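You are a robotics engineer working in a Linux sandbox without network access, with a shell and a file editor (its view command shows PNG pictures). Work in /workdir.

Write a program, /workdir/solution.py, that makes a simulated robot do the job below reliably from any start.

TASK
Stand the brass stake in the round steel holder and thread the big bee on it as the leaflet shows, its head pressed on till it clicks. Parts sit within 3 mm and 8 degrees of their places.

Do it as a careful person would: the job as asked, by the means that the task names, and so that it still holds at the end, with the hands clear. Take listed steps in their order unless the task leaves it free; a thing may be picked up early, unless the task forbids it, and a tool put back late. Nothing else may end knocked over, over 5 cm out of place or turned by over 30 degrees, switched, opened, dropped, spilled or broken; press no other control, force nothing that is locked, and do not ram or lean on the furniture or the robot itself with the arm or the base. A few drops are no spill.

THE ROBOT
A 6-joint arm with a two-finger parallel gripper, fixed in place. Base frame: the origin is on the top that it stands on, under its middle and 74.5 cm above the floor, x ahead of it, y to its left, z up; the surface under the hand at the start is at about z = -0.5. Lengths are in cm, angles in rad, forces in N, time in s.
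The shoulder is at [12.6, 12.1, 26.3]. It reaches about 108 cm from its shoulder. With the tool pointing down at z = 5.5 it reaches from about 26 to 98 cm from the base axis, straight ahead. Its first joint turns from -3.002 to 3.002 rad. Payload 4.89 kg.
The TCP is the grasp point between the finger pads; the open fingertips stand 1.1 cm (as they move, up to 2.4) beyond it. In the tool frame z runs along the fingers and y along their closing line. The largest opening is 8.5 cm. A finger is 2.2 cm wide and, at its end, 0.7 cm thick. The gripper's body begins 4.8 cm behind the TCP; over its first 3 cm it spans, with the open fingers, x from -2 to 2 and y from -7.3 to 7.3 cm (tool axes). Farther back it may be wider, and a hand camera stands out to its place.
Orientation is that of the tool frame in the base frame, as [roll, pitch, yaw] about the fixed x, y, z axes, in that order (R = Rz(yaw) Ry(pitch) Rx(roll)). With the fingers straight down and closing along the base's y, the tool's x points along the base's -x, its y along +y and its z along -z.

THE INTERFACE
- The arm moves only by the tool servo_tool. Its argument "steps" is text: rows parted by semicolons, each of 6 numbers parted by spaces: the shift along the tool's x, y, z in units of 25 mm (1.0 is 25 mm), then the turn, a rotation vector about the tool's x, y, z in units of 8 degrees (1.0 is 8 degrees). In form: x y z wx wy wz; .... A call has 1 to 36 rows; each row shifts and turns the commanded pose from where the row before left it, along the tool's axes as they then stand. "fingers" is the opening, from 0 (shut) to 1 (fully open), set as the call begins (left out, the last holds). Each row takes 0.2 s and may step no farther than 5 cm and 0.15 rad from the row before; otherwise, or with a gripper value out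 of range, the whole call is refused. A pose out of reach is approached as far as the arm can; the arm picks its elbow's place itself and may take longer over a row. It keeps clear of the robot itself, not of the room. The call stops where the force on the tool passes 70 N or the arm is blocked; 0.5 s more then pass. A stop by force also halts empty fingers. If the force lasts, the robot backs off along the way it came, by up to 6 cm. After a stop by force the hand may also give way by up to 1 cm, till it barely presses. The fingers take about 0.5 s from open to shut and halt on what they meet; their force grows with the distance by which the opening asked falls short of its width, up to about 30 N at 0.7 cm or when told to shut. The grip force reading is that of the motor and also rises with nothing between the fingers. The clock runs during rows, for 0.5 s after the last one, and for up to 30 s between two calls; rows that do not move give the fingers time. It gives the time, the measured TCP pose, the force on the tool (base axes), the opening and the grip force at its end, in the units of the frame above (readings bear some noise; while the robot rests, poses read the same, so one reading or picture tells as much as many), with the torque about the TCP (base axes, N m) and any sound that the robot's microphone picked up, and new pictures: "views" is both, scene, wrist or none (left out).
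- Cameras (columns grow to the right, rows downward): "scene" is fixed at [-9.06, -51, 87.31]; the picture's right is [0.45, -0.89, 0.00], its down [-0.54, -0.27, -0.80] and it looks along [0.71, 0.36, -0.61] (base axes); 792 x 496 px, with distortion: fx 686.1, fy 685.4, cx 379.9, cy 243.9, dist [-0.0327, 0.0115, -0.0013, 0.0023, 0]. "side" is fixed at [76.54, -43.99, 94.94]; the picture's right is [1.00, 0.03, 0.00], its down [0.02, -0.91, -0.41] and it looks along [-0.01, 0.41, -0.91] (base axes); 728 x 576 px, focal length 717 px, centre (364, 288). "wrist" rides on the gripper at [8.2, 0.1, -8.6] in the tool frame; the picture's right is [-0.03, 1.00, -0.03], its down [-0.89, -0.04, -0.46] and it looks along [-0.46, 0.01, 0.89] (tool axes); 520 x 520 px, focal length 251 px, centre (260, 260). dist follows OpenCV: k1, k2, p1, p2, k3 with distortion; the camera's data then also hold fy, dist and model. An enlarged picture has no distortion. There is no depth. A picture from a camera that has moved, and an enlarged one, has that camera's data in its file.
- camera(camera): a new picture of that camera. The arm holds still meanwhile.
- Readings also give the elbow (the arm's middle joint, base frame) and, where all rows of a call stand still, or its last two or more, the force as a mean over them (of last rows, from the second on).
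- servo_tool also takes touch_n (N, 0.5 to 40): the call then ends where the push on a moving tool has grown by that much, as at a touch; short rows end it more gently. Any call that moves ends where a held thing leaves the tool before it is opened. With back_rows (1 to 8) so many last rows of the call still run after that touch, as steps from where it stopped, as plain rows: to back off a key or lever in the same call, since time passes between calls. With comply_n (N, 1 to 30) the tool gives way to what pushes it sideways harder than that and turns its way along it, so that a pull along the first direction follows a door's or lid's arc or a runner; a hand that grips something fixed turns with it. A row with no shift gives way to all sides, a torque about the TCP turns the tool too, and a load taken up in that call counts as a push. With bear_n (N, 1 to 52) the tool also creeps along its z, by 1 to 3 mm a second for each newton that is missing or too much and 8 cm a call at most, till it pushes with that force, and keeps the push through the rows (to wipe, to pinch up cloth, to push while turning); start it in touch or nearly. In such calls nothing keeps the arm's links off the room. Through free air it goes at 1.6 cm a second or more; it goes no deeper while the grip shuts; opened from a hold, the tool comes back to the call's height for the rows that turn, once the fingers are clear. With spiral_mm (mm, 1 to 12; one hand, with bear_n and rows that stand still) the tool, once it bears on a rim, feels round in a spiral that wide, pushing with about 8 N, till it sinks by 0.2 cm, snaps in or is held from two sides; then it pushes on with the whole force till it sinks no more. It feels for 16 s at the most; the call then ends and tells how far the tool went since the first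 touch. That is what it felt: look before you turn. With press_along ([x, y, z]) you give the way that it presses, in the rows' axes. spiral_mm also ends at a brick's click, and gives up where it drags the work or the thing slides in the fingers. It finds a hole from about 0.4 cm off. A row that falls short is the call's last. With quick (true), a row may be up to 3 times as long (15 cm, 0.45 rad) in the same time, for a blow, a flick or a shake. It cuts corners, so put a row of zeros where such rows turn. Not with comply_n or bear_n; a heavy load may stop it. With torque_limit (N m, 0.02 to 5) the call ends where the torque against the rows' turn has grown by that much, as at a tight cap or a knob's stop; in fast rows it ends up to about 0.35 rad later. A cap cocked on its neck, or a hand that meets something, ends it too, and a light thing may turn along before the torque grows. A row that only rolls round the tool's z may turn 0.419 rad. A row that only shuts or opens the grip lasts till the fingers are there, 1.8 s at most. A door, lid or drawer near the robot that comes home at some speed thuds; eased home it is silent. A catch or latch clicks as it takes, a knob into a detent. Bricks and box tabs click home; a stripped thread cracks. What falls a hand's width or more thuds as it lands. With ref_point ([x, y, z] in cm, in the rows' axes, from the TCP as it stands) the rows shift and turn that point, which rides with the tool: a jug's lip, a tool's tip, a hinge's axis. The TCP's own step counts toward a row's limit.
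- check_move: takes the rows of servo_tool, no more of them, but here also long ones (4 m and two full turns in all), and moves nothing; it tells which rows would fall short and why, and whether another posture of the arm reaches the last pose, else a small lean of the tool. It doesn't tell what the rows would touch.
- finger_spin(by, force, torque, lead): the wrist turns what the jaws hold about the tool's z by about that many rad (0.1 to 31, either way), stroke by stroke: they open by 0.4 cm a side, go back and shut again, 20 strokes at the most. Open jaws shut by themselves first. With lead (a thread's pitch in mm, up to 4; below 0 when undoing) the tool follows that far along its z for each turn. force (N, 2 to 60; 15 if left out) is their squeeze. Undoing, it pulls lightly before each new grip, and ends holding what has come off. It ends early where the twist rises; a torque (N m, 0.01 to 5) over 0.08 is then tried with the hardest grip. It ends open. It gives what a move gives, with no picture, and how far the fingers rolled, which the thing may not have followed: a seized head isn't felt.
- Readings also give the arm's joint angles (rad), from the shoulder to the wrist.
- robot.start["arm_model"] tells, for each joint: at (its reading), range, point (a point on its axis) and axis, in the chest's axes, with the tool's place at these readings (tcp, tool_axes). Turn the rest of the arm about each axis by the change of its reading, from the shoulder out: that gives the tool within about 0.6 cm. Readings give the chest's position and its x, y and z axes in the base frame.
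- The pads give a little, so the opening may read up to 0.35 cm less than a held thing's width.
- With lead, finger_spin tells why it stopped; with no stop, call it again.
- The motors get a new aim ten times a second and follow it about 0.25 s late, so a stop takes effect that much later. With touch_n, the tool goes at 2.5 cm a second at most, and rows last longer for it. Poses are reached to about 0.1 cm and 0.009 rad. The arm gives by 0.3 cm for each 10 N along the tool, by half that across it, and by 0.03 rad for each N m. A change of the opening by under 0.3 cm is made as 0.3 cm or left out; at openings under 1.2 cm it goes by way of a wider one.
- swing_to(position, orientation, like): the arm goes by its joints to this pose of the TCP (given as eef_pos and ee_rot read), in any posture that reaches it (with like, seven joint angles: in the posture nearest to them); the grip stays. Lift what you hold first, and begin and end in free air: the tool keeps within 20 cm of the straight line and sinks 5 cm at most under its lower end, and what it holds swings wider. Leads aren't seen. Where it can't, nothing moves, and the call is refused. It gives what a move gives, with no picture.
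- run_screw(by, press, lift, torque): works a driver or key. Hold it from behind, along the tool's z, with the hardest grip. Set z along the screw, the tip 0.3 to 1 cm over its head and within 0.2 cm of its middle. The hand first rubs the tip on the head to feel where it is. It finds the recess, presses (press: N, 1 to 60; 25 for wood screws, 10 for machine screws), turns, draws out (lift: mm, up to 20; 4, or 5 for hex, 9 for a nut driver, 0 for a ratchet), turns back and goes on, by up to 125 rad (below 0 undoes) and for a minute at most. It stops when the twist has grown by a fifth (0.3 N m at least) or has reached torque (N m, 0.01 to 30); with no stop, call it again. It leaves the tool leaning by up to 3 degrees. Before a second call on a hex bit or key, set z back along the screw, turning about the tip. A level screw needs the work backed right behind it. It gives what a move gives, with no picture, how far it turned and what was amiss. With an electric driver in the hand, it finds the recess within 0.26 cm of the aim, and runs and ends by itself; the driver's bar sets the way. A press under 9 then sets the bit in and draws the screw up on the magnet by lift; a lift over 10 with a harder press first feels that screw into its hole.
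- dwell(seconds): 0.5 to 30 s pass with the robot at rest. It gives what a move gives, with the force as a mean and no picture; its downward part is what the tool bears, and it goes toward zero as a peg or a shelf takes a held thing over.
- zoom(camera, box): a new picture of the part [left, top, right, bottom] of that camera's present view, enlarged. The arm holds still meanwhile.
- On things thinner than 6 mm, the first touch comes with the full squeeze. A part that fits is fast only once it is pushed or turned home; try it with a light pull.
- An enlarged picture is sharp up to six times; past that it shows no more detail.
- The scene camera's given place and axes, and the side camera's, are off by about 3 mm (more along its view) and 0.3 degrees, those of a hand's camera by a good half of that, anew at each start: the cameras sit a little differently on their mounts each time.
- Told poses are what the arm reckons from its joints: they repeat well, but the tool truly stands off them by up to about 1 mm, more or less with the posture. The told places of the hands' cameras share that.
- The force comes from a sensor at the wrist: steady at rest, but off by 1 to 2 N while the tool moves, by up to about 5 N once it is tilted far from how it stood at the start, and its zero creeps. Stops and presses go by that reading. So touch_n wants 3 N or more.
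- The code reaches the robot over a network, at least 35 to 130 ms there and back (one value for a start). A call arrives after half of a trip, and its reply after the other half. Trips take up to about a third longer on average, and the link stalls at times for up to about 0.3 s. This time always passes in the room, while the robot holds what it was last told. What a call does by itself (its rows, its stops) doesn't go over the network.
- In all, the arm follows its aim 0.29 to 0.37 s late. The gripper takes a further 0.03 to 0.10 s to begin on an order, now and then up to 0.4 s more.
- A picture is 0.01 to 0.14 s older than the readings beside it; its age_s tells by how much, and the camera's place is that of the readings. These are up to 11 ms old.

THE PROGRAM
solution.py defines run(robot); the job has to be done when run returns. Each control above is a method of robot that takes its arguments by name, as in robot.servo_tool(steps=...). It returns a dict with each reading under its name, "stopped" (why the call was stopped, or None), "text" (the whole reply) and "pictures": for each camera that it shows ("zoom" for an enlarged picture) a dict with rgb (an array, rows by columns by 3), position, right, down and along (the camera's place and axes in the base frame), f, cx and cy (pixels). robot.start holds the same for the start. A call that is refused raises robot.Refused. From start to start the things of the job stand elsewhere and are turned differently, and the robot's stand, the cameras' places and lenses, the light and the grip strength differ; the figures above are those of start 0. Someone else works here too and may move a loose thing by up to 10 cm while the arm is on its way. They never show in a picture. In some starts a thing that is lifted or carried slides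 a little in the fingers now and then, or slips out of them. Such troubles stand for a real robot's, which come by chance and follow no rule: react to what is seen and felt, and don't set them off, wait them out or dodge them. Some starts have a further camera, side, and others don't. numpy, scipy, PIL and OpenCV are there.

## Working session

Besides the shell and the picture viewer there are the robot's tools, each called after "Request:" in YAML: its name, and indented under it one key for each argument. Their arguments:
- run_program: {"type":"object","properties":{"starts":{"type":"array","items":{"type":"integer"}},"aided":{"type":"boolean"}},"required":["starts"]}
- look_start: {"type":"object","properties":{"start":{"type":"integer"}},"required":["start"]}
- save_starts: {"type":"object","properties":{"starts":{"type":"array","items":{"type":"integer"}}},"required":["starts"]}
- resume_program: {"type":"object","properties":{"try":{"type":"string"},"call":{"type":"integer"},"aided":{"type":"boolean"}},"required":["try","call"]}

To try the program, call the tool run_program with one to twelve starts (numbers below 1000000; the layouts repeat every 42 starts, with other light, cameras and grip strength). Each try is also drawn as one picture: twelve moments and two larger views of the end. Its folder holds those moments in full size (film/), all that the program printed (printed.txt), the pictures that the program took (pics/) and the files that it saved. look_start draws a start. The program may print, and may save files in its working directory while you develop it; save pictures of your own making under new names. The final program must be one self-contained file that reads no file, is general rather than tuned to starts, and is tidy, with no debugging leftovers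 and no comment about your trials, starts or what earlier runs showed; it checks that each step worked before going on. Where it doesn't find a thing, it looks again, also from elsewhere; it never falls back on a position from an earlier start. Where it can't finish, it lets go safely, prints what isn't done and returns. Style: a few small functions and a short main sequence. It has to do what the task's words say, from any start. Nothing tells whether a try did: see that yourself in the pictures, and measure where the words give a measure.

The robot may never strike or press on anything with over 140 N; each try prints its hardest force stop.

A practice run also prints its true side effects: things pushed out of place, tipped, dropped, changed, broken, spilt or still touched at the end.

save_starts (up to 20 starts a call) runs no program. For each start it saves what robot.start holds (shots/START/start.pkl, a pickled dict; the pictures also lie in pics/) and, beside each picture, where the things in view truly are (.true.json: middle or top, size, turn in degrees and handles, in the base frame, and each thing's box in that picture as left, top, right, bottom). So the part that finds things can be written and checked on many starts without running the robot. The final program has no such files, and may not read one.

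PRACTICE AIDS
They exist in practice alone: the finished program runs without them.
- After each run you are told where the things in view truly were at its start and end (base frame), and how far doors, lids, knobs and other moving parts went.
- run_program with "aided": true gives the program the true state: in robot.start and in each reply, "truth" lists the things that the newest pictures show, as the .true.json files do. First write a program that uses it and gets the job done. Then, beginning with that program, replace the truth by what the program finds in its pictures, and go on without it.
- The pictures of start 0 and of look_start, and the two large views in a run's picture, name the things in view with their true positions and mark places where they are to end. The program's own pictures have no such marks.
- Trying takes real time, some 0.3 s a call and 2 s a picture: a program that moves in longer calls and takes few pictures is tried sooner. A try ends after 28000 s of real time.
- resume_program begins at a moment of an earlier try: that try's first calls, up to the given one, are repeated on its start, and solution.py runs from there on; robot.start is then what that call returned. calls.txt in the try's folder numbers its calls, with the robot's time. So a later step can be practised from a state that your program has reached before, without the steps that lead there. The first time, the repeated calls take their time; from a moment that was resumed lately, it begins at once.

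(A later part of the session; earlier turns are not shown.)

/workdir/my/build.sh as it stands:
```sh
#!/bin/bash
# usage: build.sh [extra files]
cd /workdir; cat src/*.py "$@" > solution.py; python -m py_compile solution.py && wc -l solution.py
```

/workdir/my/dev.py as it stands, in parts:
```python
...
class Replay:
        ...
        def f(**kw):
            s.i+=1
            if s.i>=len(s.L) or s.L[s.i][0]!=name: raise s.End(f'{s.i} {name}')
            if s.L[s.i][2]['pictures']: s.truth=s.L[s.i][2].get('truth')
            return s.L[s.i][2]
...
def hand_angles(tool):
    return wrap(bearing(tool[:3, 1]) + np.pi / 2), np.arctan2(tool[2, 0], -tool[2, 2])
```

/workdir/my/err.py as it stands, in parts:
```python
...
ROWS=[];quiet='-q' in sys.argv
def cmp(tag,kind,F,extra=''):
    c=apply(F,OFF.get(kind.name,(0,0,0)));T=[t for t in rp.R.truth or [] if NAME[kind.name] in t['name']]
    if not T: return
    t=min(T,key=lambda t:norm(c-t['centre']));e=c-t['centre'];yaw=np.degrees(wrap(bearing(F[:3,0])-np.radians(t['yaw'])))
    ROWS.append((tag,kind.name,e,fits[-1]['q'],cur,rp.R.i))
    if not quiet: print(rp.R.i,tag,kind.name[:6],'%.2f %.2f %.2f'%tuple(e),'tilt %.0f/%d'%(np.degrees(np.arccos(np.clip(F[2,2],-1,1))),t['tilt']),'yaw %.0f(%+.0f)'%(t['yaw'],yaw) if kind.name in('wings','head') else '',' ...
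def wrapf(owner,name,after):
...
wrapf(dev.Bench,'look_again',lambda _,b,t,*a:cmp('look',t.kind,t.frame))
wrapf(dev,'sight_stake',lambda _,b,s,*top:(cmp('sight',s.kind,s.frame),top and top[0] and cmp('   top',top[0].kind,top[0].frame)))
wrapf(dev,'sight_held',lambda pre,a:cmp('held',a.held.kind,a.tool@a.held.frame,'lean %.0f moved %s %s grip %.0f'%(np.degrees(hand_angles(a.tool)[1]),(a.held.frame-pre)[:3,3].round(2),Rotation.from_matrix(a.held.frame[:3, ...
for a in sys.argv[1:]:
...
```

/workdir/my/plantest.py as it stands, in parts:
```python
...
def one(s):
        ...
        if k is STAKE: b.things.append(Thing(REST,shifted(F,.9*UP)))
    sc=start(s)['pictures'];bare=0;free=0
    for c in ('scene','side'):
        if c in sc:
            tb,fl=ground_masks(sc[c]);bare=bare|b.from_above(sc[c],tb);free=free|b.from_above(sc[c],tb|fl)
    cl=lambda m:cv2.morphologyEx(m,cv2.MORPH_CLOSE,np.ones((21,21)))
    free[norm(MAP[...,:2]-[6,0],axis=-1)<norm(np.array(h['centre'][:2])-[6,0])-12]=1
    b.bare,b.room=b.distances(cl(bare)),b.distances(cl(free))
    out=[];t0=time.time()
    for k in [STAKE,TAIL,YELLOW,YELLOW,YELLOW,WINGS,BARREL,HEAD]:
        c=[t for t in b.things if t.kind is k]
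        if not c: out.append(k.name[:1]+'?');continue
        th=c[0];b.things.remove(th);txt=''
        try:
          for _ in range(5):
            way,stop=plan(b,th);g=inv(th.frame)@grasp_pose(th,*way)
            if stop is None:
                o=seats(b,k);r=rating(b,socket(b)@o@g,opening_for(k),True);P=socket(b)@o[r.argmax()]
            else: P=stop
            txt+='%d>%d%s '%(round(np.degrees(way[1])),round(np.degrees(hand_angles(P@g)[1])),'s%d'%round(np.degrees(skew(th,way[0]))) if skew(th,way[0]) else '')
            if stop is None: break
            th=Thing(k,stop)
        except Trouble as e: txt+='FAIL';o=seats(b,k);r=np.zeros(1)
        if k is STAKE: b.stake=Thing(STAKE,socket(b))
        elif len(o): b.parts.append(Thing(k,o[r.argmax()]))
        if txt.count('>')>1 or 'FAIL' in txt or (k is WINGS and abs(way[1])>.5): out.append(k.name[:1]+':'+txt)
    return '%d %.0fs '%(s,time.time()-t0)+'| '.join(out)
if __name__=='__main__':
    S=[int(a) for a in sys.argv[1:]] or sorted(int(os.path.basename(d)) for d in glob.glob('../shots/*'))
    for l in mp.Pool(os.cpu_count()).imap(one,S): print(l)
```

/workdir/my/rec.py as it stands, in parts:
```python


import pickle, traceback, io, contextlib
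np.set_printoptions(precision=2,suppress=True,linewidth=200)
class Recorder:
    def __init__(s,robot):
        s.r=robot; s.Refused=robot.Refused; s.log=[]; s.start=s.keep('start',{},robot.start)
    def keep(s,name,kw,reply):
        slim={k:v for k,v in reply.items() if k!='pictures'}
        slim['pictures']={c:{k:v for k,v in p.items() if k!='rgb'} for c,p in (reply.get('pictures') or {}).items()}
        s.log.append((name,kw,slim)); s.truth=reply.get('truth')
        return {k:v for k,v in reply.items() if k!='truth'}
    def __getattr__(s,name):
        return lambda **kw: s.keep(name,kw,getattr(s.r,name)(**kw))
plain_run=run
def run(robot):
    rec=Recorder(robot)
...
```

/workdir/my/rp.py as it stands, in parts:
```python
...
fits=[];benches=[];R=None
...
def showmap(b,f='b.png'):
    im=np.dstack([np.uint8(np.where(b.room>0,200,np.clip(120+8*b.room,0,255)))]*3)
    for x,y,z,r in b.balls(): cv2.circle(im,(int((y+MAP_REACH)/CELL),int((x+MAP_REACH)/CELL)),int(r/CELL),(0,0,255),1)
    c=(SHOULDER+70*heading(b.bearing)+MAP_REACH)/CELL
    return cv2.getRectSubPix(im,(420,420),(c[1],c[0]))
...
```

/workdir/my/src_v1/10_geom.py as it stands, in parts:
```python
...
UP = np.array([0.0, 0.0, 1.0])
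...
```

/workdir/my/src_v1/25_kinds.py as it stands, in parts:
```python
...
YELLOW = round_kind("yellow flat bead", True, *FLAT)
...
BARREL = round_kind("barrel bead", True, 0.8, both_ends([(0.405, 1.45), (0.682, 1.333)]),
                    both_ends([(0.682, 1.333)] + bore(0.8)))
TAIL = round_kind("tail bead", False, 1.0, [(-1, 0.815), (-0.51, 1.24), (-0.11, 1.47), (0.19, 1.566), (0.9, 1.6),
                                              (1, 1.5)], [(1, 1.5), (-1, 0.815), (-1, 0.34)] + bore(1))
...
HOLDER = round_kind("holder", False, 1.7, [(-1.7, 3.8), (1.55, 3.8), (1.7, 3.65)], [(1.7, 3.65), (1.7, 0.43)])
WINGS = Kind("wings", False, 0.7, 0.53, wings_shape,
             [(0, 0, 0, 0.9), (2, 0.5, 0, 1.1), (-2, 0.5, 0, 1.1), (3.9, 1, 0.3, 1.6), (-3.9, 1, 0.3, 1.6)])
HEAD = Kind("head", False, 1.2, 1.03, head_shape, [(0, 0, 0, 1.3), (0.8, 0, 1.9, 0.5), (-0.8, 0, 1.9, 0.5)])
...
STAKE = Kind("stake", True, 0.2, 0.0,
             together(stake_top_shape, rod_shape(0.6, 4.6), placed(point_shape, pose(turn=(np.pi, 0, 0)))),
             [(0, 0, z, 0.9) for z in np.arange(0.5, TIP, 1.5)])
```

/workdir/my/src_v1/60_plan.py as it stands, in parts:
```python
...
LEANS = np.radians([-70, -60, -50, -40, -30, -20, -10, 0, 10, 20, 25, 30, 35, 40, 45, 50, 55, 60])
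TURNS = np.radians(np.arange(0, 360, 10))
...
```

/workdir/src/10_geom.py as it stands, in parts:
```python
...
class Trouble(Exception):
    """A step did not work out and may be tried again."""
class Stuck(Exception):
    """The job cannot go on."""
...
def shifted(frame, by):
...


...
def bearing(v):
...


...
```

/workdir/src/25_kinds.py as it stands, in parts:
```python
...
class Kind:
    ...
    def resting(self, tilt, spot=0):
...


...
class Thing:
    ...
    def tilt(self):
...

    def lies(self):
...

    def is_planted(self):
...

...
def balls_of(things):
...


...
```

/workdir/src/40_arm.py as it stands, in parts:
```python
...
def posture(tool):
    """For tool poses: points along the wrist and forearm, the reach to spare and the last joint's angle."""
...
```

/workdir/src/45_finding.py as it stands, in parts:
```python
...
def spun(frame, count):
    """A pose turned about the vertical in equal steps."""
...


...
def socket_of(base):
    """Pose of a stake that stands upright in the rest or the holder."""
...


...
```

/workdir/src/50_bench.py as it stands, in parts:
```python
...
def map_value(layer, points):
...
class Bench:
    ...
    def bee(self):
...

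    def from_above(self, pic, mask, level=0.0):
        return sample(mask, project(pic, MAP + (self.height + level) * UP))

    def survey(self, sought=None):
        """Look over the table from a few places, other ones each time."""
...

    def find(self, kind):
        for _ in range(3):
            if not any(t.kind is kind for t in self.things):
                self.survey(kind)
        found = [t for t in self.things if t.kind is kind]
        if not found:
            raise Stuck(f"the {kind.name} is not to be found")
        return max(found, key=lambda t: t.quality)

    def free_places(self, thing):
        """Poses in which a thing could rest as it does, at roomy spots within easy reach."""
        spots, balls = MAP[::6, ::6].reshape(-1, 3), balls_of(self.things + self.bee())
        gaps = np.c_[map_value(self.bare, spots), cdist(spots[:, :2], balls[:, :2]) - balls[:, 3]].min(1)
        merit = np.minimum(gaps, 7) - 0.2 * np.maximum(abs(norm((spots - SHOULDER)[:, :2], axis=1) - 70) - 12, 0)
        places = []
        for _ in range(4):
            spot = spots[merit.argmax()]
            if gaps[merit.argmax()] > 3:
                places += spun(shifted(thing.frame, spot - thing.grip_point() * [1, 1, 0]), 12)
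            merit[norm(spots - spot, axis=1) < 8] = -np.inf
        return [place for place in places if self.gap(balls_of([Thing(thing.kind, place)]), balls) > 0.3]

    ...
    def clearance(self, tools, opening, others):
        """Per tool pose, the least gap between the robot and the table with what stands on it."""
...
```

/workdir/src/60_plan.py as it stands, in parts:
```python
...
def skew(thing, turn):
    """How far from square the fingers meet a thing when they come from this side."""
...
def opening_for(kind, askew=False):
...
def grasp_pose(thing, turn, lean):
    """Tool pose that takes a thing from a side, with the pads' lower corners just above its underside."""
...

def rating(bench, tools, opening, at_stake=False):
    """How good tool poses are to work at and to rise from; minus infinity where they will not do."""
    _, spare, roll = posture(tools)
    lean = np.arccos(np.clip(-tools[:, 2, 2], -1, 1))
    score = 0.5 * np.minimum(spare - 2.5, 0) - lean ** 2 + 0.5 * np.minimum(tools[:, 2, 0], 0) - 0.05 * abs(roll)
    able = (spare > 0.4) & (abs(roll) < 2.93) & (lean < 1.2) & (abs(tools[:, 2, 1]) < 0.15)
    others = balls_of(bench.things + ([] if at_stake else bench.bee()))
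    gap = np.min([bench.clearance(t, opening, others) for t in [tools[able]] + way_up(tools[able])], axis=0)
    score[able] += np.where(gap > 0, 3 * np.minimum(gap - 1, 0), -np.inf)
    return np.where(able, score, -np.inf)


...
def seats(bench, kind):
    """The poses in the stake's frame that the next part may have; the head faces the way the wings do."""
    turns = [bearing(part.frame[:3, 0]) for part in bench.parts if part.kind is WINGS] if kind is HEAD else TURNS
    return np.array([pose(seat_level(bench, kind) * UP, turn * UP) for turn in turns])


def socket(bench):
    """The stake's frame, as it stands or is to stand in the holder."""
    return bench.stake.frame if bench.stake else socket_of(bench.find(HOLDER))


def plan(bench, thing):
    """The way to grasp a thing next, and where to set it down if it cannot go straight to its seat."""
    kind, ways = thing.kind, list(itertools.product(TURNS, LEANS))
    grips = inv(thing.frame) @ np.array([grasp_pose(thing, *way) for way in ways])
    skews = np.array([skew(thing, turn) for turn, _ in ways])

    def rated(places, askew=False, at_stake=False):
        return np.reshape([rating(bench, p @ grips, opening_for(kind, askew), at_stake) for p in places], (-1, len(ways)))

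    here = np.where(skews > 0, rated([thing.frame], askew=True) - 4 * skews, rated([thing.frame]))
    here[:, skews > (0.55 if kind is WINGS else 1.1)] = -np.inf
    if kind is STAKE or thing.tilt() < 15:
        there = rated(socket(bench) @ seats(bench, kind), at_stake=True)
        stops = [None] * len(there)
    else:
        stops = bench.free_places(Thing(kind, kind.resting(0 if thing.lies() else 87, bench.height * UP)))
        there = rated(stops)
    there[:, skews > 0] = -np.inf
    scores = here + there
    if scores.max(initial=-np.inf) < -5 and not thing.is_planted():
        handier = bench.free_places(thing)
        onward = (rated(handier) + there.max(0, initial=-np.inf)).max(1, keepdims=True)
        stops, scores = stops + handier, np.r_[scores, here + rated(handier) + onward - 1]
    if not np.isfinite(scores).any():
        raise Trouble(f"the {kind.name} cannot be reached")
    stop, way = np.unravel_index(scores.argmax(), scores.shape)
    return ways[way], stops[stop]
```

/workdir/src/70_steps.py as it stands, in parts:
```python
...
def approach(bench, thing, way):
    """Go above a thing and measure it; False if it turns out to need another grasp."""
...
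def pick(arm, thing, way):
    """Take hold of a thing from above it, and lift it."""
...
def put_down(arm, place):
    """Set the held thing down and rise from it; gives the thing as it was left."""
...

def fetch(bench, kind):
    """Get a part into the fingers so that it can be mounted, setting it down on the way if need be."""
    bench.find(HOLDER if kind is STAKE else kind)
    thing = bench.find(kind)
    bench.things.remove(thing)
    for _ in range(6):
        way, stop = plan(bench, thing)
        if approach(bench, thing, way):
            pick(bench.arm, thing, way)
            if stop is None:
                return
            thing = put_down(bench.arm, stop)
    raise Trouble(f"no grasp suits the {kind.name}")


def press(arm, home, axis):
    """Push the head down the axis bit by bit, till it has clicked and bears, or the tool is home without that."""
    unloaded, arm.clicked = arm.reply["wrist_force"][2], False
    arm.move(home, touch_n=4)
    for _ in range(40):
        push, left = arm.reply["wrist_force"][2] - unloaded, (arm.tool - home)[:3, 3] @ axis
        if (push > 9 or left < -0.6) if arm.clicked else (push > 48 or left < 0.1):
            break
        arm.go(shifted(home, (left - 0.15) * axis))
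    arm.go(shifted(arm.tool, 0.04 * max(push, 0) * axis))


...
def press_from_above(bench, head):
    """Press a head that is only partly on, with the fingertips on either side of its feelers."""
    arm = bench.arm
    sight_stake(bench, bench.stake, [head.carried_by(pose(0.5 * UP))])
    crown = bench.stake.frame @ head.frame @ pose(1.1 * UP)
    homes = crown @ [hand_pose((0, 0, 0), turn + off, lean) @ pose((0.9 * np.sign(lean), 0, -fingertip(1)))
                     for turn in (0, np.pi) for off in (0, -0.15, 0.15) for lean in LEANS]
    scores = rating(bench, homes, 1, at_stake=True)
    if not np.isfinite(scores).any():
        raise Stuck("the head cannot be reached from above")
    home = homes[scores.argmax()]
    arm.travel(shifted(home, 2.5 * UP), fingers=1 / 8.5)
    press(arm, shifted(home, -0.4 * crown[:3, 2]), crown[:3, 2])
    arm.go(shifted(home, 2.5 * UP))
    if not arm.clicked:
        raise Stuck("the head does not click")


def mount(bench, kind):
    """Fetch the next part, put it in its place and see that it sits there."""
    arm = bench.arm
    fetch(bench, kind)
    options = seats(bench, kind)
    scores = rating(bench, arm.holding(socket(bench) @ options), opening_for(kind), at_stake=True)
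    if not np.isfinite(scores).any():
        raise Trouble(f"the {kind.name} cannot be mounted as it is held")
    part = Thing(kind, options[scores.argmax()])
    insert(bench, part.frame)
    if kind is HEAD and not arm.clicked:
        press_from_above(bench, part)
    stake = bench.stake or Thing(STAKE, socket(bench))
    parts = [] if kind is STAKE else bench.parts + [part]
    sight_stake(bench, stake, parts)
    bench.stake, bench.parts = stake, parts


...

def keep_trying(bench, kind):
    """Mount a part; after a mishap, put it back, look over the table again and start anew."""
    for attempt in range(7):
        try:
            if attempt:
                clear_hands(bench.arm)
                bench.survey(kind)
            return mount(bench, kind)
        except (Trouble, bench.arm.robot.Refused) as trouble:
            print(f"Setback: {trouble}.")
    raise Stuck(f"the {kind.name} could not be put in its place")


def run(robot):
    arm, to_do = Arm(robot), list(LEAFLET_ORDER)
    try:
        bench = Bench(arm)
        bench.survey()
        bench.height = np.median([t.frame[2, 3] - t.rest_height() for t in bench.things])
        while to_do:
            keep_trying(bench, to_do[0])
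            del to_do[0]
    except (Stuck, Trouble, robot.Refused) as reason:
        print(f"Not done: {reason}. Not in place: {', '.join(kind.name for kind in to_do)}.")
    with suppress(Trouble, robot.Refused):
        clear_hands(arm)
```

```bash
cd /workdir/my && python - <<'EOF'
import plantest,dev
from plantest import *
_p=dev.plan
def p2(b,th):
    try: return _p(b,th)
    except Trouble:
        ways=list(itertools.product(TURNS,LEANS));P=np.array([grasp_pose(th,*w) for w in ways]);_,sp,ro=posture(P)
        for i in np.argsort(-sp)[:400]:
            if sp[i]>.3 and skew(th,ways[i][0])<1.1 and th.kind is HEAD: print(np.degrees(ways[i]),'sp %.1f ro %.1f'%(sp[i],ro[i]),b.clearance(P[i:i+1],7.4,balls_of(b.things+b.bee())),b.clearance(P[i:i+1],7.4,balls_of(b.things)),b.clearance(P[i:i+1],7.4,balls_of([])))
        print(map_value(b.room,th.frame[None,:3,3]));raise
plantest.plan=p2
for s in (5,14,30): print(one(s))
EOF
```

```text
[50. 55.] sp 5.6 ro 3.1 [-5.896] [-1.85] [-1.85]
[60. 55.] sp 5.6 ro 2.9 [-3.399] [-0.6] [-0.6]
[50. 50.] sp 5.5 ro 3.1 [-5.319] [-1.85] [-1.85]
[230. -50.] sp 5.5 ro -0.1 [-5.319] [-2.457] [-1.85]
[240. -50.] sp 5.5 ro -0.2 [-3.271] [-1.78] [-1.154]
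[60. 50.] sp 5.5 ro 2.9 [-3.271] [-0.6] [-0.6]
[50. 60.] sp 5.4 ro 3.1 [-5.174] [-1.85] [-1.85]
[230. -60.] sp 5.4 ro -0.1 [-5.174] [-3.444] [-3.444]
[240. -60.] sp 5.4 ro -0.2 [-3.444] [-3.444] [-3.444]
[60. 60.] sp 5.4 ro 3.0 [-3.244] [-0.638] [-0.638]
[50. 45.] sp 5.1 ro 3.1 [-4.591] [-1.85] [-1.85]
[60. 45.] sp 5.1 ro 2.9 [-3.137] [-0.6] [-0.6]
[40. 55.] sp 5.0 ro -3.1 [-3.157] [-2.899] [-2.899]
[40. 50.] sp 5.0 ro -3.1 [-3.858] [-2.999] [-2.999]
[220. -50.] sp 5.0 ro 0.1 [-3.858] [-2.999] [-2.999]
[220. -60.] sp 4.8 ro 0.1 [-3.826] [-3.444] [-3.444]
[40. 60.] sp 4.8 ro -3.1 [-3.826] [-2.85] [-2.85]
[40. 45.] sp 4.6 ro -3.1 [-3.741] [-2.698] [-2.698]
[50. 40.] sp 4.4 ro 3.1 [-5.252] [-1.85] [-1.85]
[230. -40.] sp 4.4 ro -0.1 [-5.252] [-1.85] [-1.85]
[240. -40.] sp 4.4 ro -0.3 [-3.973] [-1.016] [-0.85]
[60. 40.] sp 4.4 ro 2.9 [-3.973] [-0.85] [-0.85]
[40. 40.] sp 4.0 ro -3.1 [-4.641] [-2.6] [-2.6]
[220. -40.] sp 4.0 ro 0.1 [-4.641] [-2.6] [-2.6]
[210. -50.] sp 3.9 ro 0.2 [-4.152] [-4.152] [-4.152]
[30. 50.] sp 3.9 ro -2.9 [-4.152] [-4.152] [-4.152]
[30. 55.] sp 3.9 ro -3.0 [-4.152] [-4.152] [-4.152]
[30. 45.] sp 3.6 ro -2.9 [-3.35] [-3.35] [-3.35]
[210. -60.] sp 3.6 ro 0.2 [-4.4] [-4.4] [-4.4]
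[30. 60.] sp 3.6 ro -3.0 [-4.4] [-4.4] [-4.4]
[50. 35.] sp 3.4 ro 3.0 [-4.691] [-1.95] [-1.95]
[60. 35.] sp 3.4 ro 2.9 [-3.657] [-0.85] [-0.85]
[210. -40.] sp 3.1 ro 0.2 [-3.1] [-3.1] [-3.1]
[30. 40.] sp 3.1 ro -2.9 [-3.1] [-3.1] [-3.1]
[40. 35.] sp 3.0 ro -3.1 [-4.22] [-2.6] [-2.6]
[200. -50.] sp 2.4 ro 0.4 [-7.] [-7.] [-7.]
[20. 50.] sp 2.4 ro -2.8 [-7.] [-7.] [-7.]
[20. 55.] sp 2.3 ro -2.8 [-6.25] [-6.25] [-6.25]
[30. 35.] sp 2.3 ro -2.9 [-3.1] [-3.1] [-3.1]
[20. 45.] sp 2.3 ro -2.8 [-3.6] [-3.6] [-3.6]
[230. -30.] sp 2.2 ro -0.1 [-3.076] [-2.1] [-2.1]
[50. 30.] sp 2.2 ro 3.0 [-3.076] [-2.1] [-2.1]
[240. -30.] sp 2.2 ro -0.3 [-2.777] [-1.1] [-1.1]
[60. 30.] sp 2.2 ro 2.9 [-2.777] [-1.1] [-1.1]
[220. -30.] sp 1.9 ro 0.1 [-2.788] [-2.6] [-2.6]
[40. 30.] sp 1.9 ro -3.1 [-2.788] [-2.6] [-2.6]
[20. 60.] sp 1.9 ro -2.8 [-5.75] [-5.75] [-5.75]
[200. -60.] sp 1.9 ro 0.3 [-5.75] [-5.75] [-5.75]
[200. -40.] sp 1.8 ro 0.4 [-3.45] [-3.45] [-3.45]
[20. 40.] sp 1.8 ro -2.7 [-3.35] [-3.35] [-3.35]
[30. 30.] sp 1.2 ro -2.9 [-3.1] [-3.1] [-3.1]
[210. -30.] sp 1.2 ro 0.3 [-3.1] [-3.1] [-3.1]
[20. 35.] sp 1.1 ro -2.7 [-3.35] [-3.35] [-3.35]
[10. 50.] sp 0.6 ro -2.6 [-8.25] [-8.25] [-8.25]
[190. -50.] sp 0.6 ro 0.5 [-8.25] [-8.25] [-8.25]
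[10. 45.] sp 0.5 ro -2.6 [-5.209] [-3.899] [-3.899]
[50. 25.] sp 0.4 ro 3.0 [-2.554] [-2.35] [-2.35]
[60. 25.] sp 0.4 ro 2.9 [-2.552] [-1.35] [-1.35]
[10. 55.] sp 0.3 ro -2.7 [-7.75] [-7.75] [-7.75]
[4.5]
5 4s h:FAIL
[300.  55.] sp 2.3 ro 2.6 [-3.677] [-1.846] [2.581]
[300.  50.] sp 2.3 ro 2.6 [-4.677] [-0.09] [3.025]
[120. -50.] sp 2.3 ro -0.5 [-4.677] [-2.989] [-1.154]
[300.  60.] sp 1.9 ro 2.7 [-3.308] [-3.308] [0.075]
[120. -60.] sp 1.9 ro -0.4 [-3.444] [-3.444] [-3.444]
[300.  45.] sp 1.9 ro 2.6 [-5.396] [1.794] [3.326]
[300.  40.] sp 1.3 ro 2.6 [-6.221] [3.59] [3.59]
[120. -40.] sp 1.3 ro -0.6 [-6.221] [-1.893] [1.077]
[310.  50.] sp 0.9 ro 2.4 [-2.763] [1.494] [3.025]
[130. -50.] sp 0.9 ro -0.7 [-2.763] [-1.154] [-1.154]
[310.  55.] sp 0.8 ro 2.5 [-1.806] [-0.011] [2.69]
[ 60. -50.] sp 0.6 ro 0.4 [-5.828] [-4.152] [-4.152]
[240.  50.] sp 0.6 ro -2.8 [-5.828] [-4.152] [-4.152]
[310.  45.] sp 0.6 ro 2.4 [-3.473] [3.161] [3.326]
[310.  60.] sp 0.5 ro 2.5 [-1.196] [-1.196] [0.884]
[130. -60.] sp 0.5 ro -0.6 [-3.444] [-3.444] [-3.444]
[240.  55.] sp 0.5 ro -2.8 [-5.044] [-4.502] [-4.502]
[240.  45.] sp 0.4 ro -2.8 [-6.597] [1.056] [2.388]
[300.  35.] sp 0.4 ro 2.5 [-5.351] [3.816] [3.816]
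[11.947]
14 5s h:FAIL
[3.697]
30 6s b:FAIL| h:-40>50 0>0 
```

```bash
cd /workdir && python - <<'EOF'
p='/workdir/src/60_plan.py';s=open(p).read()
s=s.replace('def rating(bench, tools, opening, at_stake=False):','def rating(bench, tools, opening, others):')
s=s.replace('''    others = balls_of(bench.things + ([] if at_stake else bench.bee()))
''','')
i=s.index('def plan(')
s=s[:i]+'''def plan(bench, thing, early):
    """The way to grasp a thing next, and where to set it down if it cannot go straight to its seat.

    If it is too early to mount it, it will have to get there past the bee that stands by then.
    """
    kind, ways = thing.kind, list(itertools.product(TURNS, LEANS))
    grips = inv(thing.frame) @ np.array([grasp_pose(thing, *way) for way in ways])
    skews = np.array([skew(thing, turn) for turn, _ in ways])
    square = np.where(skews > 0, -np.inf, 0)
    now = balls_of(bench.things + bench.bee())

    def rated(places, others, askew=False):
        return np.reshape([rating(bench, p @ grips, opening_for(kind, askew), others) for p in places], (-1, len(ways)))

    if kind is STAKE or thing.tilt() < 15:
        there = square + rated(socket(bench) @ seats(bench, kind), balls_of(bench.loose()))
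        stops, scores = [None] * len(there), there + rated([thing.frame], bench.in_the_end() if early else now)
    else:
        stops = bench.free_places(Thing(kind, kind.resting(0 if thing.lies() else 87, bench.height * UP)))
        there = square + rated(stops, now)
        scores = there + rated([thing.frame], now)
    if scores.max(initial=-np.inf) < -5 and not thing.is_planted():
        here = np.maximum(square + rated([thing.frame], now), rated([thing.frame], now, askew=True) - 4 * skews)
        here[:, skews > (0.55 if kind is WINGS else 1.1)] = -np.inf
        handier = bench.free_places(thing)
        between = rated(handier, now)
        onward = (between + there.max(0, initial=-np.inf)).max(1, keepdims=True)
        stops, scores = stops + handier, np.r_[scores, here + between + onward - 1]
    if not np.isfinite(scores).any():
        return None, None
    stop, way = np.unravel_index(scores.argmax(), scores.shape)
    return ways[way], stops[stop]


'''
open(p,'w').write(s)

p='/workdir/src/50_bench.py';s=open(p).read()
s=s.replace('''    def from_above(''','''    def loose(self):
        return [thing for thing in self.things if thing.kind is not STAKE]

    def in_the_end(self):
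        """Balls round what will be in the way once the bee stands, wherever its wings point."""
        stake = Thing(STAKE, socket_of(self.find(HOLDER)))
        return balls_of(self.loose() + [stake] + [Thing(WINGS, f) for f in spun(shifted(stake.frame, 12.8 * UP), 6)])

    def from_above(''',1)
s=s.replace('''MAP[::6, ::6].reshape(-1, 3), balls_of(self.things + self.bee())''','''MAP[::6, ::6].reshape(-1, 3), np.r_[balls_of(self.things), self.in_the_end()]''')
s=s.replace('''Thing(STAKE, socket_of(self.find(HOLDER)))''','''Thing(STAKE, self.socket())''')
s=s.replace('''    def loose(self):''','''    def socket(self):
        """The stake's frame, as it stands or is to stand in the holder."""
        return self.stake.frame if self.stake else socket_of(self.find(HOLDER))

    def loose(self):''')
i=s.index('    def find(');j=s.index('    def free_places')
s=s[:i]+'''    def known(self, kind):
        return sorted((thing for thing in self.things if thing.kind is kind), key=lambda thing: -thing.quality)

    def find(self, *kinds):
        """Look over the table until all these are known; gives the first."""
        for _ in range(3):
            if not all(map(self.known, kinds)):
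                self.survey(kinds[0])
        for kind in kinds:
            if not self.known(kind):
                raise Stuck(f"the {kind.name} is not to be found")
        return self.known(kinds[0])[0]

'''+s[j:]
open(p,'w').write(s)

p='/workdir/src/60_plan.py';s=open(p).read()
i=s.index('def socket(');j=s.index('def plan(')
s=(s[:i]+s[j:]).replace('socket(bench)','bench.socket()')
open(p,'w').write(s)

p='/workdir/src/70_steps.py';s=open(p).read().replace('socket(bench)','bench.socket()')
i=s.index('def fetch(');j=s.index('def press(')
s=s[:i]+'''def fetch(bench, thing, early=False):
    """Get a part into the fingers so that it can be mounted, setting it down on the way if need be.

    If it is too early for that, only stand it where it can be reached when its turn comes.
    """
    bench.things.remove(thing)
    for _ in range(6):
        way, stop = plan(bench, thing, early)
        if early and stop is None:
            return bench.things.append(thing)
        if way is None:
            break
        if approach(bench, thing, way):
            pick(bench.arm, thing, way)
            if stop is None:
                return None
            thing = put_down(bench.arm, stop)
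    raise Trouble(f"no grasp suits the {thing.kind.name}")


def lay_out(bench, kinds):
    """Before the bee is in the way, see that the parts still to come are upright and within reach."""
    for kind in dict.fromkeys(kinds):
        for thing in bench.known(kind)[:kinds.count(kind)]:
            fetch(bench, thing, early=True)


'''+s[j:]
s=s.replace('rating(bench, homes, 1, at_stake=True)','rating(bench, homes, 1, balls_of(bench.things))').replace('opening_for(kind), at_stake=True)','opening_for(kind), balls_of(bench.things))')
s=s.replace('''    fetch(bench, kind)
''','''    fetch(bench, bench.find(kind))
''')
s=s.replace('''def keep_trying(bench, kind):''','''def keep_trying(bench, kind, *later):''')
s=s.replace('''            return mount(bench, kind)
''','''            if not bench.parts:
                bench.find(kind, *later, *([] if bench.stake else [HOLDER]))
                lay_out(bench, later)
            return mount(bench, kind)
''')
s=s.replace('keep_trying(bench, to_do[0])','keep_trying(bench, *to_do)')
open(p,'w').write(s)

p='/workdir/my/plantest.py';s=open(p).read()
i=s.index('    out=[];t0');j=s.index("if __name__")
s=s[:i]+'''    out=[];t0=time.time()
    def fetch(th,early):
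        b.things.remove(th);txt='';k=th.kind;seat=None
        for _ in range(5):
            way,stop=plan(b,th,early)
            if early and stop is None:
                b.things.append(th);txt+='?' if way is None else '';break
            if way is None: txt+='FAIL';break
            g=inv(th.frame)@grasp_pose(th,*way)
            if stop is None:
                o=seats(b,k);r=rating(b,b.socket()@o@g,opening_for(k),balls_of(b.things));seat=o[r.argmax()];P=b.socket()@seat
            else: P=stop
            if stop is not None or abs(way[1])>.5: txt+='%d>%d%s '%(round(np.degrees(way[1])),round(np.degrees(hand_angles(P@g)[1])),'s%d'%round(np.degrees(skew(th,way[0]))) if skew(th,way[0]) else '')
            if stop is None: break
            th=Thing(k,stop)
        if txt: out.append((k.name[:1] if early else k.name[:1].upper())+':'+txt)
        return seat
    O=[STAKE,TAIL,YELLOW,YELLOW,YELLOW,WINGS,BARREL,HEAD]
    for n,k in enumerate(O):
        if n<2:
            for th in [t for t in b.things if t.kind in O[n+1:]]: fetch(th,True)
            out.append('')
        if not b.known(k): out.append(k.name[:1]+' unknown');seat=None
        else: seat=fetch(b.known(k)[0],False)
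        if k is STAKE: b.stake=Thing(STAKE,b.socket())
        else: b.parts.append(Thing(k,seats(b,k)[0] if seat is None else seat))
    return '%d %.0fs '%(s,time.time()-t0)+'|'.join(out)
'''+s[j:]
open(p,'w').write(s)
p='/workdir/src/60_plan.py';s=open(p).read()
s=s.replace('''    turns = [bearing(part.frame[:3, 0]) for part in bench.parts if part.kind is WINGS] if kind is HEAD else TURNS
''','''    turns = [bearing(part.frame[:3, 0]) for part in bench.parts if part.kind is WINGS and kind is HEAD] or TURNS
''')
open(p,'w').write(s)
EOF
cd my; OMP_NUM_THREADS=1 python plantest.py $(seq 0 41)
```

```text
0 11s h:50>-40 ||
1 12s h:50>-40 ||
2 11s h:50>-40 ||
3 12s h:-40>50 ||
4 9s h:-30>60 ||
5 10s h:?||h:?||Y:40>40 |H:FAIL
6 10s h:-30>60 ||
7 4s h:-30>60 ||S:30>30 ||Y:30>30 |Y:30>30 |Y:30>30 |W:30>30 |B:30>30 |H:30>30 
8 9s h:-30>60 ||
9 10s h:-30>60 ||
10 11s h:0>0 -40>50 ||
11 10s h:0>0 50>-40 ||
12 9s w:40>40s20 ||
13 7s h:-40>50 ||
14 7s h:45>45s60 50>-40 ||
15 7s h:-30>60 ||
16 8s h:25>25s40 50>-40 ||
17 9s h:0>0 50>-40 ||
18 8s h:-40>50 ||
19 9s h:10>10 -40>50 ||
20 7s h:0>0s20 -40>50 ||
21 4s h:-30>60 ||
22 7s h:50>-40 ||
23 8s h:0>0 -40>50 ||
24 8s h:-30>60 ||
25 6s w:10>10 |h:-30>60 ||
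26 8s h:50>-40 ||
27 5s h:-30>60 ||
28 8s h:-40>50 ||
29 8s h:50>-40 ||
30 9s b:0>0 |h:-30>60 ||
31 9s h:0>0 50>-40 ||
32 7s h:-30>60 ||
33 8s h:50>-40 ||
34 6s h:20>20 50>-40 ||
35 9s w:30>30s20 |h:-30>60 ||
36 8s w:-20>-20 |h:55>-35 ||
37 9s h:-40>50 ||
38 10s w:0>0 |b:0>0 |h:0>0 50>-40 ||
39 8s h:-30>60 ||
40 8s h:-30>60 ||
41 4s h:50>-40 ||
```

```bash
cd /workdir/my && sed -i 's/b.balls()/balls_of(b.things+b.bee())/' rp.py && python - <<'EOF'
s=open('err.py').read()
s=s.replace("top and top[0] and cmp('   top',top[0].kind,top[0].frame)","top and top[0] and cmp('   top',top[0][-1].kind,s.frame@top[0][-1].frame)")
s=s.replace("cmp('sight',s.kind,s.frame)","cmp('sight',s.kind,s.frame,q=[f for f in fits if f['who']=='sight_stake'][-1]['q'])")
s=s.replace("def cmp(tag,kind,F,extra=''):","def cmp(tag,kind,F,extra='',q=None):\n    q=fits[-1]['q'] if q is None else q").replace("e,fits[-1]['q'],cur","e,q,cur").replace("'q%.2f'%fits[-1]['q']","'q%.2f'%q")
s=s.replace("a.reply['grasp_force'])))","a.reply['grasp_force'])+' wide %.2f'%max(f['q'] for f in fits[-4:]),q=fits[-5]['q']))")
open('err.py','w').write(s)
EOF
./build.sh my/rec.py
```

```text
1120 solution.py
```

Request:
run_program:
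  starts: [4,5,9,12,13,14]
  aided: true

```text
start 4: the program ran to its end; ended at 345 s after 235 calls; force stops 0; side effects: none; picture: runs/019_start4/film.png
truly, at the start (base frame, cm): round steel holder middle [81.4, 14.3, 1.3], turned -37.0 degrees; brass stake middle [91.9, 15.3, 8.2], turned -51.0 degrees; tapered tail bead middle [66.8, 1.0, 0.6], turned -41.0 degrees; flat bead middle [85.4, 3.3, 0.2], turned 1.0 degrees; flat bead middle [103.0, 3.1, 0.2], turned 30.0 degrees; flat bead middle [100.4, 15.1, 0.2], turned 147.0 degrees; pair of large wings middle [87.5, -4.8, 0.3], turned -162.0 degrees; barrel bead middle [67.3, 15.1, 0.4], turned 163.0 degrees; bee head middle [74.8, 1.8, 0.8], turned 115.0 degrees; thumb nut middle [61.2, 5.3, 0.3], turned 82.0 degrees; thumb nut middle [66.1, 8.1, 0.3], turned 89.0 degrees; cutter die middle [44.8, 7.4, 2.1], turned 1.0 degrees; guide plate middle [45.9, -5.4, 0.3], turned -4.0 degrees; can strip middle [48.3, 17.5, 0.9], turned 15.0 degrees; strip rest middle [48.3, 17.5, 0.2], turned 15.0 degrees; round punch middle [29.2, 2.1, 2.6], turned 1.0 degrees
truly, at the end (base frame, cm): round steel holder middle [81.4, 14.3, 1.3], turned -37.0 degrees; brass stake middle [81.5, 14.1, 8.2], turned -51.0 degrees; tapered tail bead middle [81.6, 14.1, 8.2], turned -34.0 degrees; flat bead middle [81.6, 14.0, 11.9], turned 12.0 degrees; flat bead middle [81.6, 14.0, 10.9], turned 180.0 degrees; flat bead middle [81.5, 14.1, 9.8], turned -81.0 degrees; pair of large wings middle [81.7, 13.1, 13.1], turned -179.0 degrees; barrel bead middle [81.7, 13.9, 14.4], turned 163.0 degrees; bee head middle [81.7, 13.9, 16.9], turned -180.0 degrees; thumb nut middle [66.1, 8.1, 0.3],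 turned 89.0 degrees; bee leaflet middle [88.9, 32.1, 12.9], turned 4.0 degrees; wooden stake rest middle [91.7, 15.4, 1.1], turned -9.0 degrees; thumb nut middle [61.2, 5.3, 0.3], turned 82.0 degrees; can strip middle [48.3, 17.5, 0.9], turned 15.0 degrees; strip rest middle [48.3, 17.5, 0.2], turned 15.0 degrees; cutter die middle [44.8, 7.4, 2.1], turned 1.0 degrees

start 5: the program ran to its end; ended at 529 s after 407 calls; force stops 0; side effects: none; picture: runs/019_start5/film.png
truly, at the start (base frame, cm): round steel holder middle [88.9, 12.3, 1.0], turned -91.0 degrees; brass stake middle [101.6, 3.8, 7.9], turned 4.0 degrees; tapered tail bead middle [78.0, 9.5, 0.3], turned 78.0 degrees; flat bead middle [94.7, -10.4, -0.2], turned 35.0 degrees; flat bead middle [80.7, -7.5, -0.2], turned -64.0 degrees; flat bead middle [108.8, 2.4, -0.2], turned 160.0 degrees; pair of large wings middle [87.4, 2.3, -0.1], turned -12.0 degrees; barrel bead middle [87.4, -9.9, 0.1], turned -6.0 degrees; bee head middle [107.5, 13.9, 0.5], turned 46.0 degrees; cutter leaflet middle [49.9, 32.9, 12.5], turned -5.0 degrees; can strip middle [54.5, 15.6, 0.5], turned -16.0 degrees; strip rest middle [54.5, 15.6, -0.1], turned -16.0 degrees; round punch middle [39.0, 17.3, 2.3], turned -5.0 degrees; round punch middle [38.7, 12.7, 2.3], turned -5.0 degrees; round punch middle [38.3, 8.2, 2.3], turned -5.0 degrees; cutter die middle [57.3, 4.7, 1.8], turned -7.0 degrees
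truly, at the end (base frame, cm): round steel holder middle [88.9, 12.3, 1.0], turned -91.0 degrees; brass stake middle [88.9, 12.6, 7.9], turned 175.0 degrees; tapered tail bead middle [88.9, 12.6, 7.8], turned 78.0 degrees; flat bead middle [88.9, 12.7, 11.6], turned 55.0 degrees; flat bead middle [88.9, 12.7, 10.5], turned -31.0 degrees; flat bead middle [88.9, 12.6, 9.4], turned -102.0 degrees; pair of large wings middle [88.9, 13.6, 12.7], turned 0.0 degrees; barrel bead middle [88.9, 12.8, 14.0], turned 14.0 degrees; bee head middle [107.5, 13.9, 0.5], turned 46.0 degrees; bee leaflet middle [102.7, 28.9, 12.5], turned -5.0 degrees; wooden stake rest middle [101.6, 3.9, 0.8], turned -43.0 degrees; thumb nut middle [71.5, 9.6, 0.0], turned 68.0 degrees; thumb nut middle [73.0, 2.0, 0.0], turned 58.0 degrees
Setback: no grasp suits the head.
Setback: no grasp suits the head.
Setback: no grasp suits the head.
Setback: no grasp suits the head.
Setback: no grasp suits the head.
Setback: no grasp suits the head.
Setback: no grasp suits the head.
Not done: the head could not be put in its place. Not in place: head.

start 9: the program ran to its end; ended at 382 s after 281 calls; force stops 0; side effects: none; picture: runs/019_start9/film.png
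truly, at the start (base frame, cm): round steel holder middle [70.7, 6.2, 1.3], turned 163.0 degrees; brass stake middle [84.1, 4.6, 8.2], turned -25.0 degrees; tapered tail bead middle [59.2, 14.4, 0.6], turned -48.0 degrees; flat bead middle [92.8, 9.9, 0.1], turned 121.0 degrees; flat bead middle [87.7, 13.5, 0.1], turned -78.0 degrees; flat bead middle [61.9, 9.6, 0.1], turned 38.0 degrees; pair of large wings middle [64.8, -7.2, 0.2], turned -115.0 degrees; barrel bead middle [72.8, -4.0, 0.4], turned -122.0 degrees; bee head middle [84.9, -6.1, 0.8], turned -52.0 degrees; thumb nut middle [53.5, 11.8, 0.3], turned 53.0 degrees; thumb nut middle [53.8, 0.1, 0.3], turned 60.0 degrees; bee leaflet middle [77.0, 28.3, 12.8], turned -2.0 degrees; can strip middle [35.6, 12.5, 0.8], turned 0.0 degrees; cutter die middle [37.1, 2.9, 2.1], turned 9.0 degrees; strip rest middle [35.6, 12.5, 0.2], turned 0.0 degrees; wooden stake rest middle [84.1, 4.4, 1.1], turned -25.0 degrees
truly, at the end (base frame, cm): round steel holder middle [70.7, 6.2, 1.3], turned 163.0 degrees; brass stake middle [70.8, 6.0, 8.2], turned -25.0 degrees; tapered tail bead middle [70.8, 6.0, 8.2], turned 1.0 degrees; flat bead middle [70.9, 5.9, 9.7], turned 112.0 degrees; flat bead middle [70.9, 5.9, 10.8], turned -156.0 degrees; flat bead middle [70.9, 5.8, 11.9], turned 25.0 degrees; pair of large wings middle [70.8, 5.0, 13.0], turned 170.0 degrees; barrel bead middle [70.9, 5.8, 14.3], turned -154.0 degrees; bee head middle [71.0, 5.7, 16.8], turned 171.0 degrees; wooden stake rest middle [84.1, 4.4, 1.1], turned -25.0 degrees; thumb nut middle [53.8, 0.1, 0.3], turned 60.0 degrees; bee leaflet middle [77.0, 28.3, 12.8], turned -2.0 degrees; thumb nut middle [53.5, 11.8, 0.3], turned 53.0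 degrees

start 12: the program ran to its end; ended at 473 s after 340 calls; force stops 0; side effects: none; picture: runs/019_start12/film.png
truly, at the start (base frame, cm): round steel holder middle [81.2, -12.3, 1.7], turned 163.0 degrees; brass stake middle [89.2, -17.6, 8.6], turned -66.0 degrees; tapered tail bead middle [64.0, 5.3, 1.0], turned 35.0 degrees; flat bead middle [82.6, -26.1, 0.5], turned -71.0 degrees; flat bead middle [87.6, -2.7, 0.5], turned -123.0 degrees; flat bead middle [67.3, -4.3, 0.5], turned 26.0 degrees; pair of large wings middle [103.2, -16.3, 0.6], turned -112.0 degrees; barrel bead middle [97.7, -6.8, 0.8], turned 57.0 degrees; bee head middle [77.6, 2.9, 1.7], turned -25.0 degrees; cutter leaflet middle [45.0, 23.6, 13.3], turned -13.0 degrees; round punch middle [32.2, 9.7, 3.0], turned -13.0 degrees; round punch middle [31.2, 5.2, 3.0], turned -13.0 degrees; can strip middle [47.0, 6.7, 1.2], turned -12.0 degrees; strip rest middle [47.0, 6.7, 0.6], turned -12.0 degrees; round punch middle [30.2, 0.7, 3.0], turned -13.0 degrees; round punch middle [29.2, -3.8, 3.0], turned -13.0 degrees
truly, at the end (base frame, cm): round steel holder middle [81.2, -12.3, 1.7], turned 163.0 degrees; brass stake middle [81.4, -12.3, 8.6], turned -64.0 degrees; tapered tail bead middle [81.4, -12.3, 8.6], turned -46.0 degrees; flat bead middle [81.5, -12.2, 12.3], turned -58.0 degrees; flat bead middle [81.5, -12.2, 11.2], turned -131.0 degrees; flat bead middle [81.5, -12.2, 10.1], turned 67.0 degrees; pair of large wings middle [81.8, -11.4, 13.5], turned -17.0 degrees; barrel bead middle [81.6, -12.2, 14.7], turned 159.0 degrees; bee head middle [81.7, -12.2, 17.2], turned -20.0 degrees; wooden stake rest middle [89.3, -17.2, 1.5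], turned -10.0 degrees; bee leaflet middle [93.5, 14.1, 13.3], turned -13.0 degrees; thumb nut middle [61.6, -15.2, 0.7], turned 72.0 degrees; thumb nut middle [60.4, 1.2, 0.7], turned 111.0 degrees
Setback: stopped in row 2: the held thing left the tool; the commanded pose is now the measured one.
Not done: the head is not to be found. Not in place: head.

start 13: the program ran to its end; ended at 493 s after 316 calls; force stops 0; side effects: none; picture: runs/019_start13/film.png
truly, at the start (base frame, cm): round steel holder middle [88.3, -18.9, 1.1], turned -99.0 degrees; brass stake middle [92.6, -4.7, 8.0], turned -39.0 degrees; tapered tail bead middle [74.9, -11.6, 0.4], turned 163.0 degrees; flat bead middle [80.9, -9.4, 0.0], turned -121.0 degrees; flat bead middle [88.0, 7.0, 0.0], turned -147.0 degrees; flat bead middle [83.4, -4.9, 0.0], turned 85.0 degrees; pair of large wings middle [62.8, 3.5, 0.1], turned -114.0 degrees; barrel bead middle [73.0, -4.7, 0.2], turned -81.0 degrees; bee head middle [61.7, -12.7, 0.6], turned -143.0 degrees; cutter die middle [40.9, -0.8, 1.9], turned -6.0 degrees; can strip middle [44.9, 9.6, 0.7], turned -7.0 degrees; strip rest middle [44.9, 9.6, 0.0], turned -7.0 degrees; thumb nut middle [56.9, 0.9, 0.1], turned 67.0 degrees; guide plate middle [42.3, -9.8, 0.1], turned -2.0 degrees; thumb nut middle [60.5, -6.4, 0.1], turned 97.0 degrees; round punch middle [24.6, 2.3, 2.4], turned -6.0 degrees
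truly, at the end (base frame, cm): round steel holder middle [88.3, -18.9, 1.1], turned -99.0 degrees; brass stake middle [88.5, -18.8, 8.0], turned -49.0 degrees; tapered tail bead middle [88.4, -18.8, 8.0], turned 173.0 degrees; flat bead middle [88.6, -18.7, 11.7], turned -121.0 degrees; flat bead middle [88.6, -18.7, 10.6], turned 133.0 degrees; flat bead middle [88.5, -18.8, 9.6], turned 37.0 degrees; pair of large wings middle [88.3, -19.5, 12.9], turned 160.0 degrees; barrel bead middle [88.6, -18.7, 14.2], turned -80.0 degrees; bee head middle [88.7, -18.6, 16.7], turned 159.0 degrees; wooden stake rest middle [92.5, -4.9, 0.9], turned -6.0 degrees; thumb nut middle [60.5, -6.4, 0.1], turned 97.0 degrees
Setback: the tail bead is no longer where it was seen.
Setback: the tail bead is no longer where it was seen.

start 14: the program ran to its end; ended at 544 s after 415 calls; force stops 0; side effects: none; picture: runs/019_start14/film.png
truly, at the start (base frame, cm): round steel holder middle [86.3, -10.8, 1.0], turned 156.0 degrees; brass stake middle [94.5, -11.6, 7.9], turned -15.0 degrees; tapered tail bead middle [77.8, -8.0, 0.3], turned -145.0 degrees; flat bead middle [67.8, -23.0, -0.2], turned 26.0 degrees; flat bead middle [79.0, 1.5, -0.2], turned -161.0 degrees; flat bead middle [69.1, -11.7, -0.2], turned -88.0 degrees; pair of large wings middle [94.3, -26.9, -0.1], turned 173.0 degrees; barrel bead middle [97.2, -1.9, 0.1], turned -152.0 degrees; bee head middle [109.6, -7.6, 0.5], turned 173.0 degrees; cutter die middle [48.7, -5.8, 1.8], turned -1.0 degrees; guide plate middle [49.8, -17.2, 0.0], turned -15.0 degrees; round punch middle [31.8, -9.4, 2.3], turned -10.0 degrees; round punch middle [32.5, -4.9, 2.3], turned -10.0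 degrees; round punch middle [31.0, -14.0, 2.3], turned -10.0 degrees; round punch middle [33.3, -0.4, 2.3], turned -10.0 degrees; can strip middle [52.1, 5.0, 0.5], turned -19.0 degrees
truly, at the end (base frame, cm): round steel holder middle [86.3, -10.8, 1.0], turned 156.0 degrees; brass stake middle [86.5, -10.8, 7.9], turned 74.0 degrees; tapered tail bead middle [86.5, -10.7, 7.9], turned -143.0 degrees; flat bead middle [86.6, -10.8, 11.6], turned 36.0 degrees; flat bead middle [86.6, -10.8, 10.5], turned 149.0 degrees; flat bead middle [86.5, -10.8, 9.4], turned -89.0 degrees; pair of large wings middle [87.0, -10.0, 12.8], turned -20.0 degrees; barrel bead middle [86.7, -10.7, 14.0], turned -179.0 degrees; bee head middle [109.6, -7.6, 0.5], turned 173.0 degrees; wooden stake rest middle [94.4, -11.8, 0.8], turned 0.0 degrees; thumb nut middle [64.7, -7.5, 0.0], turned 124.0 degrees; thumb nut middle [63.6, -14.9, 0.0], turned 30.0 degrees; bee leaflet middle [96.3, 14.9, 12.5], turned -8.0 degrees
Setback: the fingers missed the barrel bead.
Setback: no grasp suits the head.
Setback: no grasp suits the head.
Setback: no grasp suits the head.
Setback: no grasp suits the head.
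Setback: no grasp suits the head.
Setback: no grasp suits the head.
Setback: no grasp suits the head.
Not done: the head could not be put in its place. Not in place: head.
```

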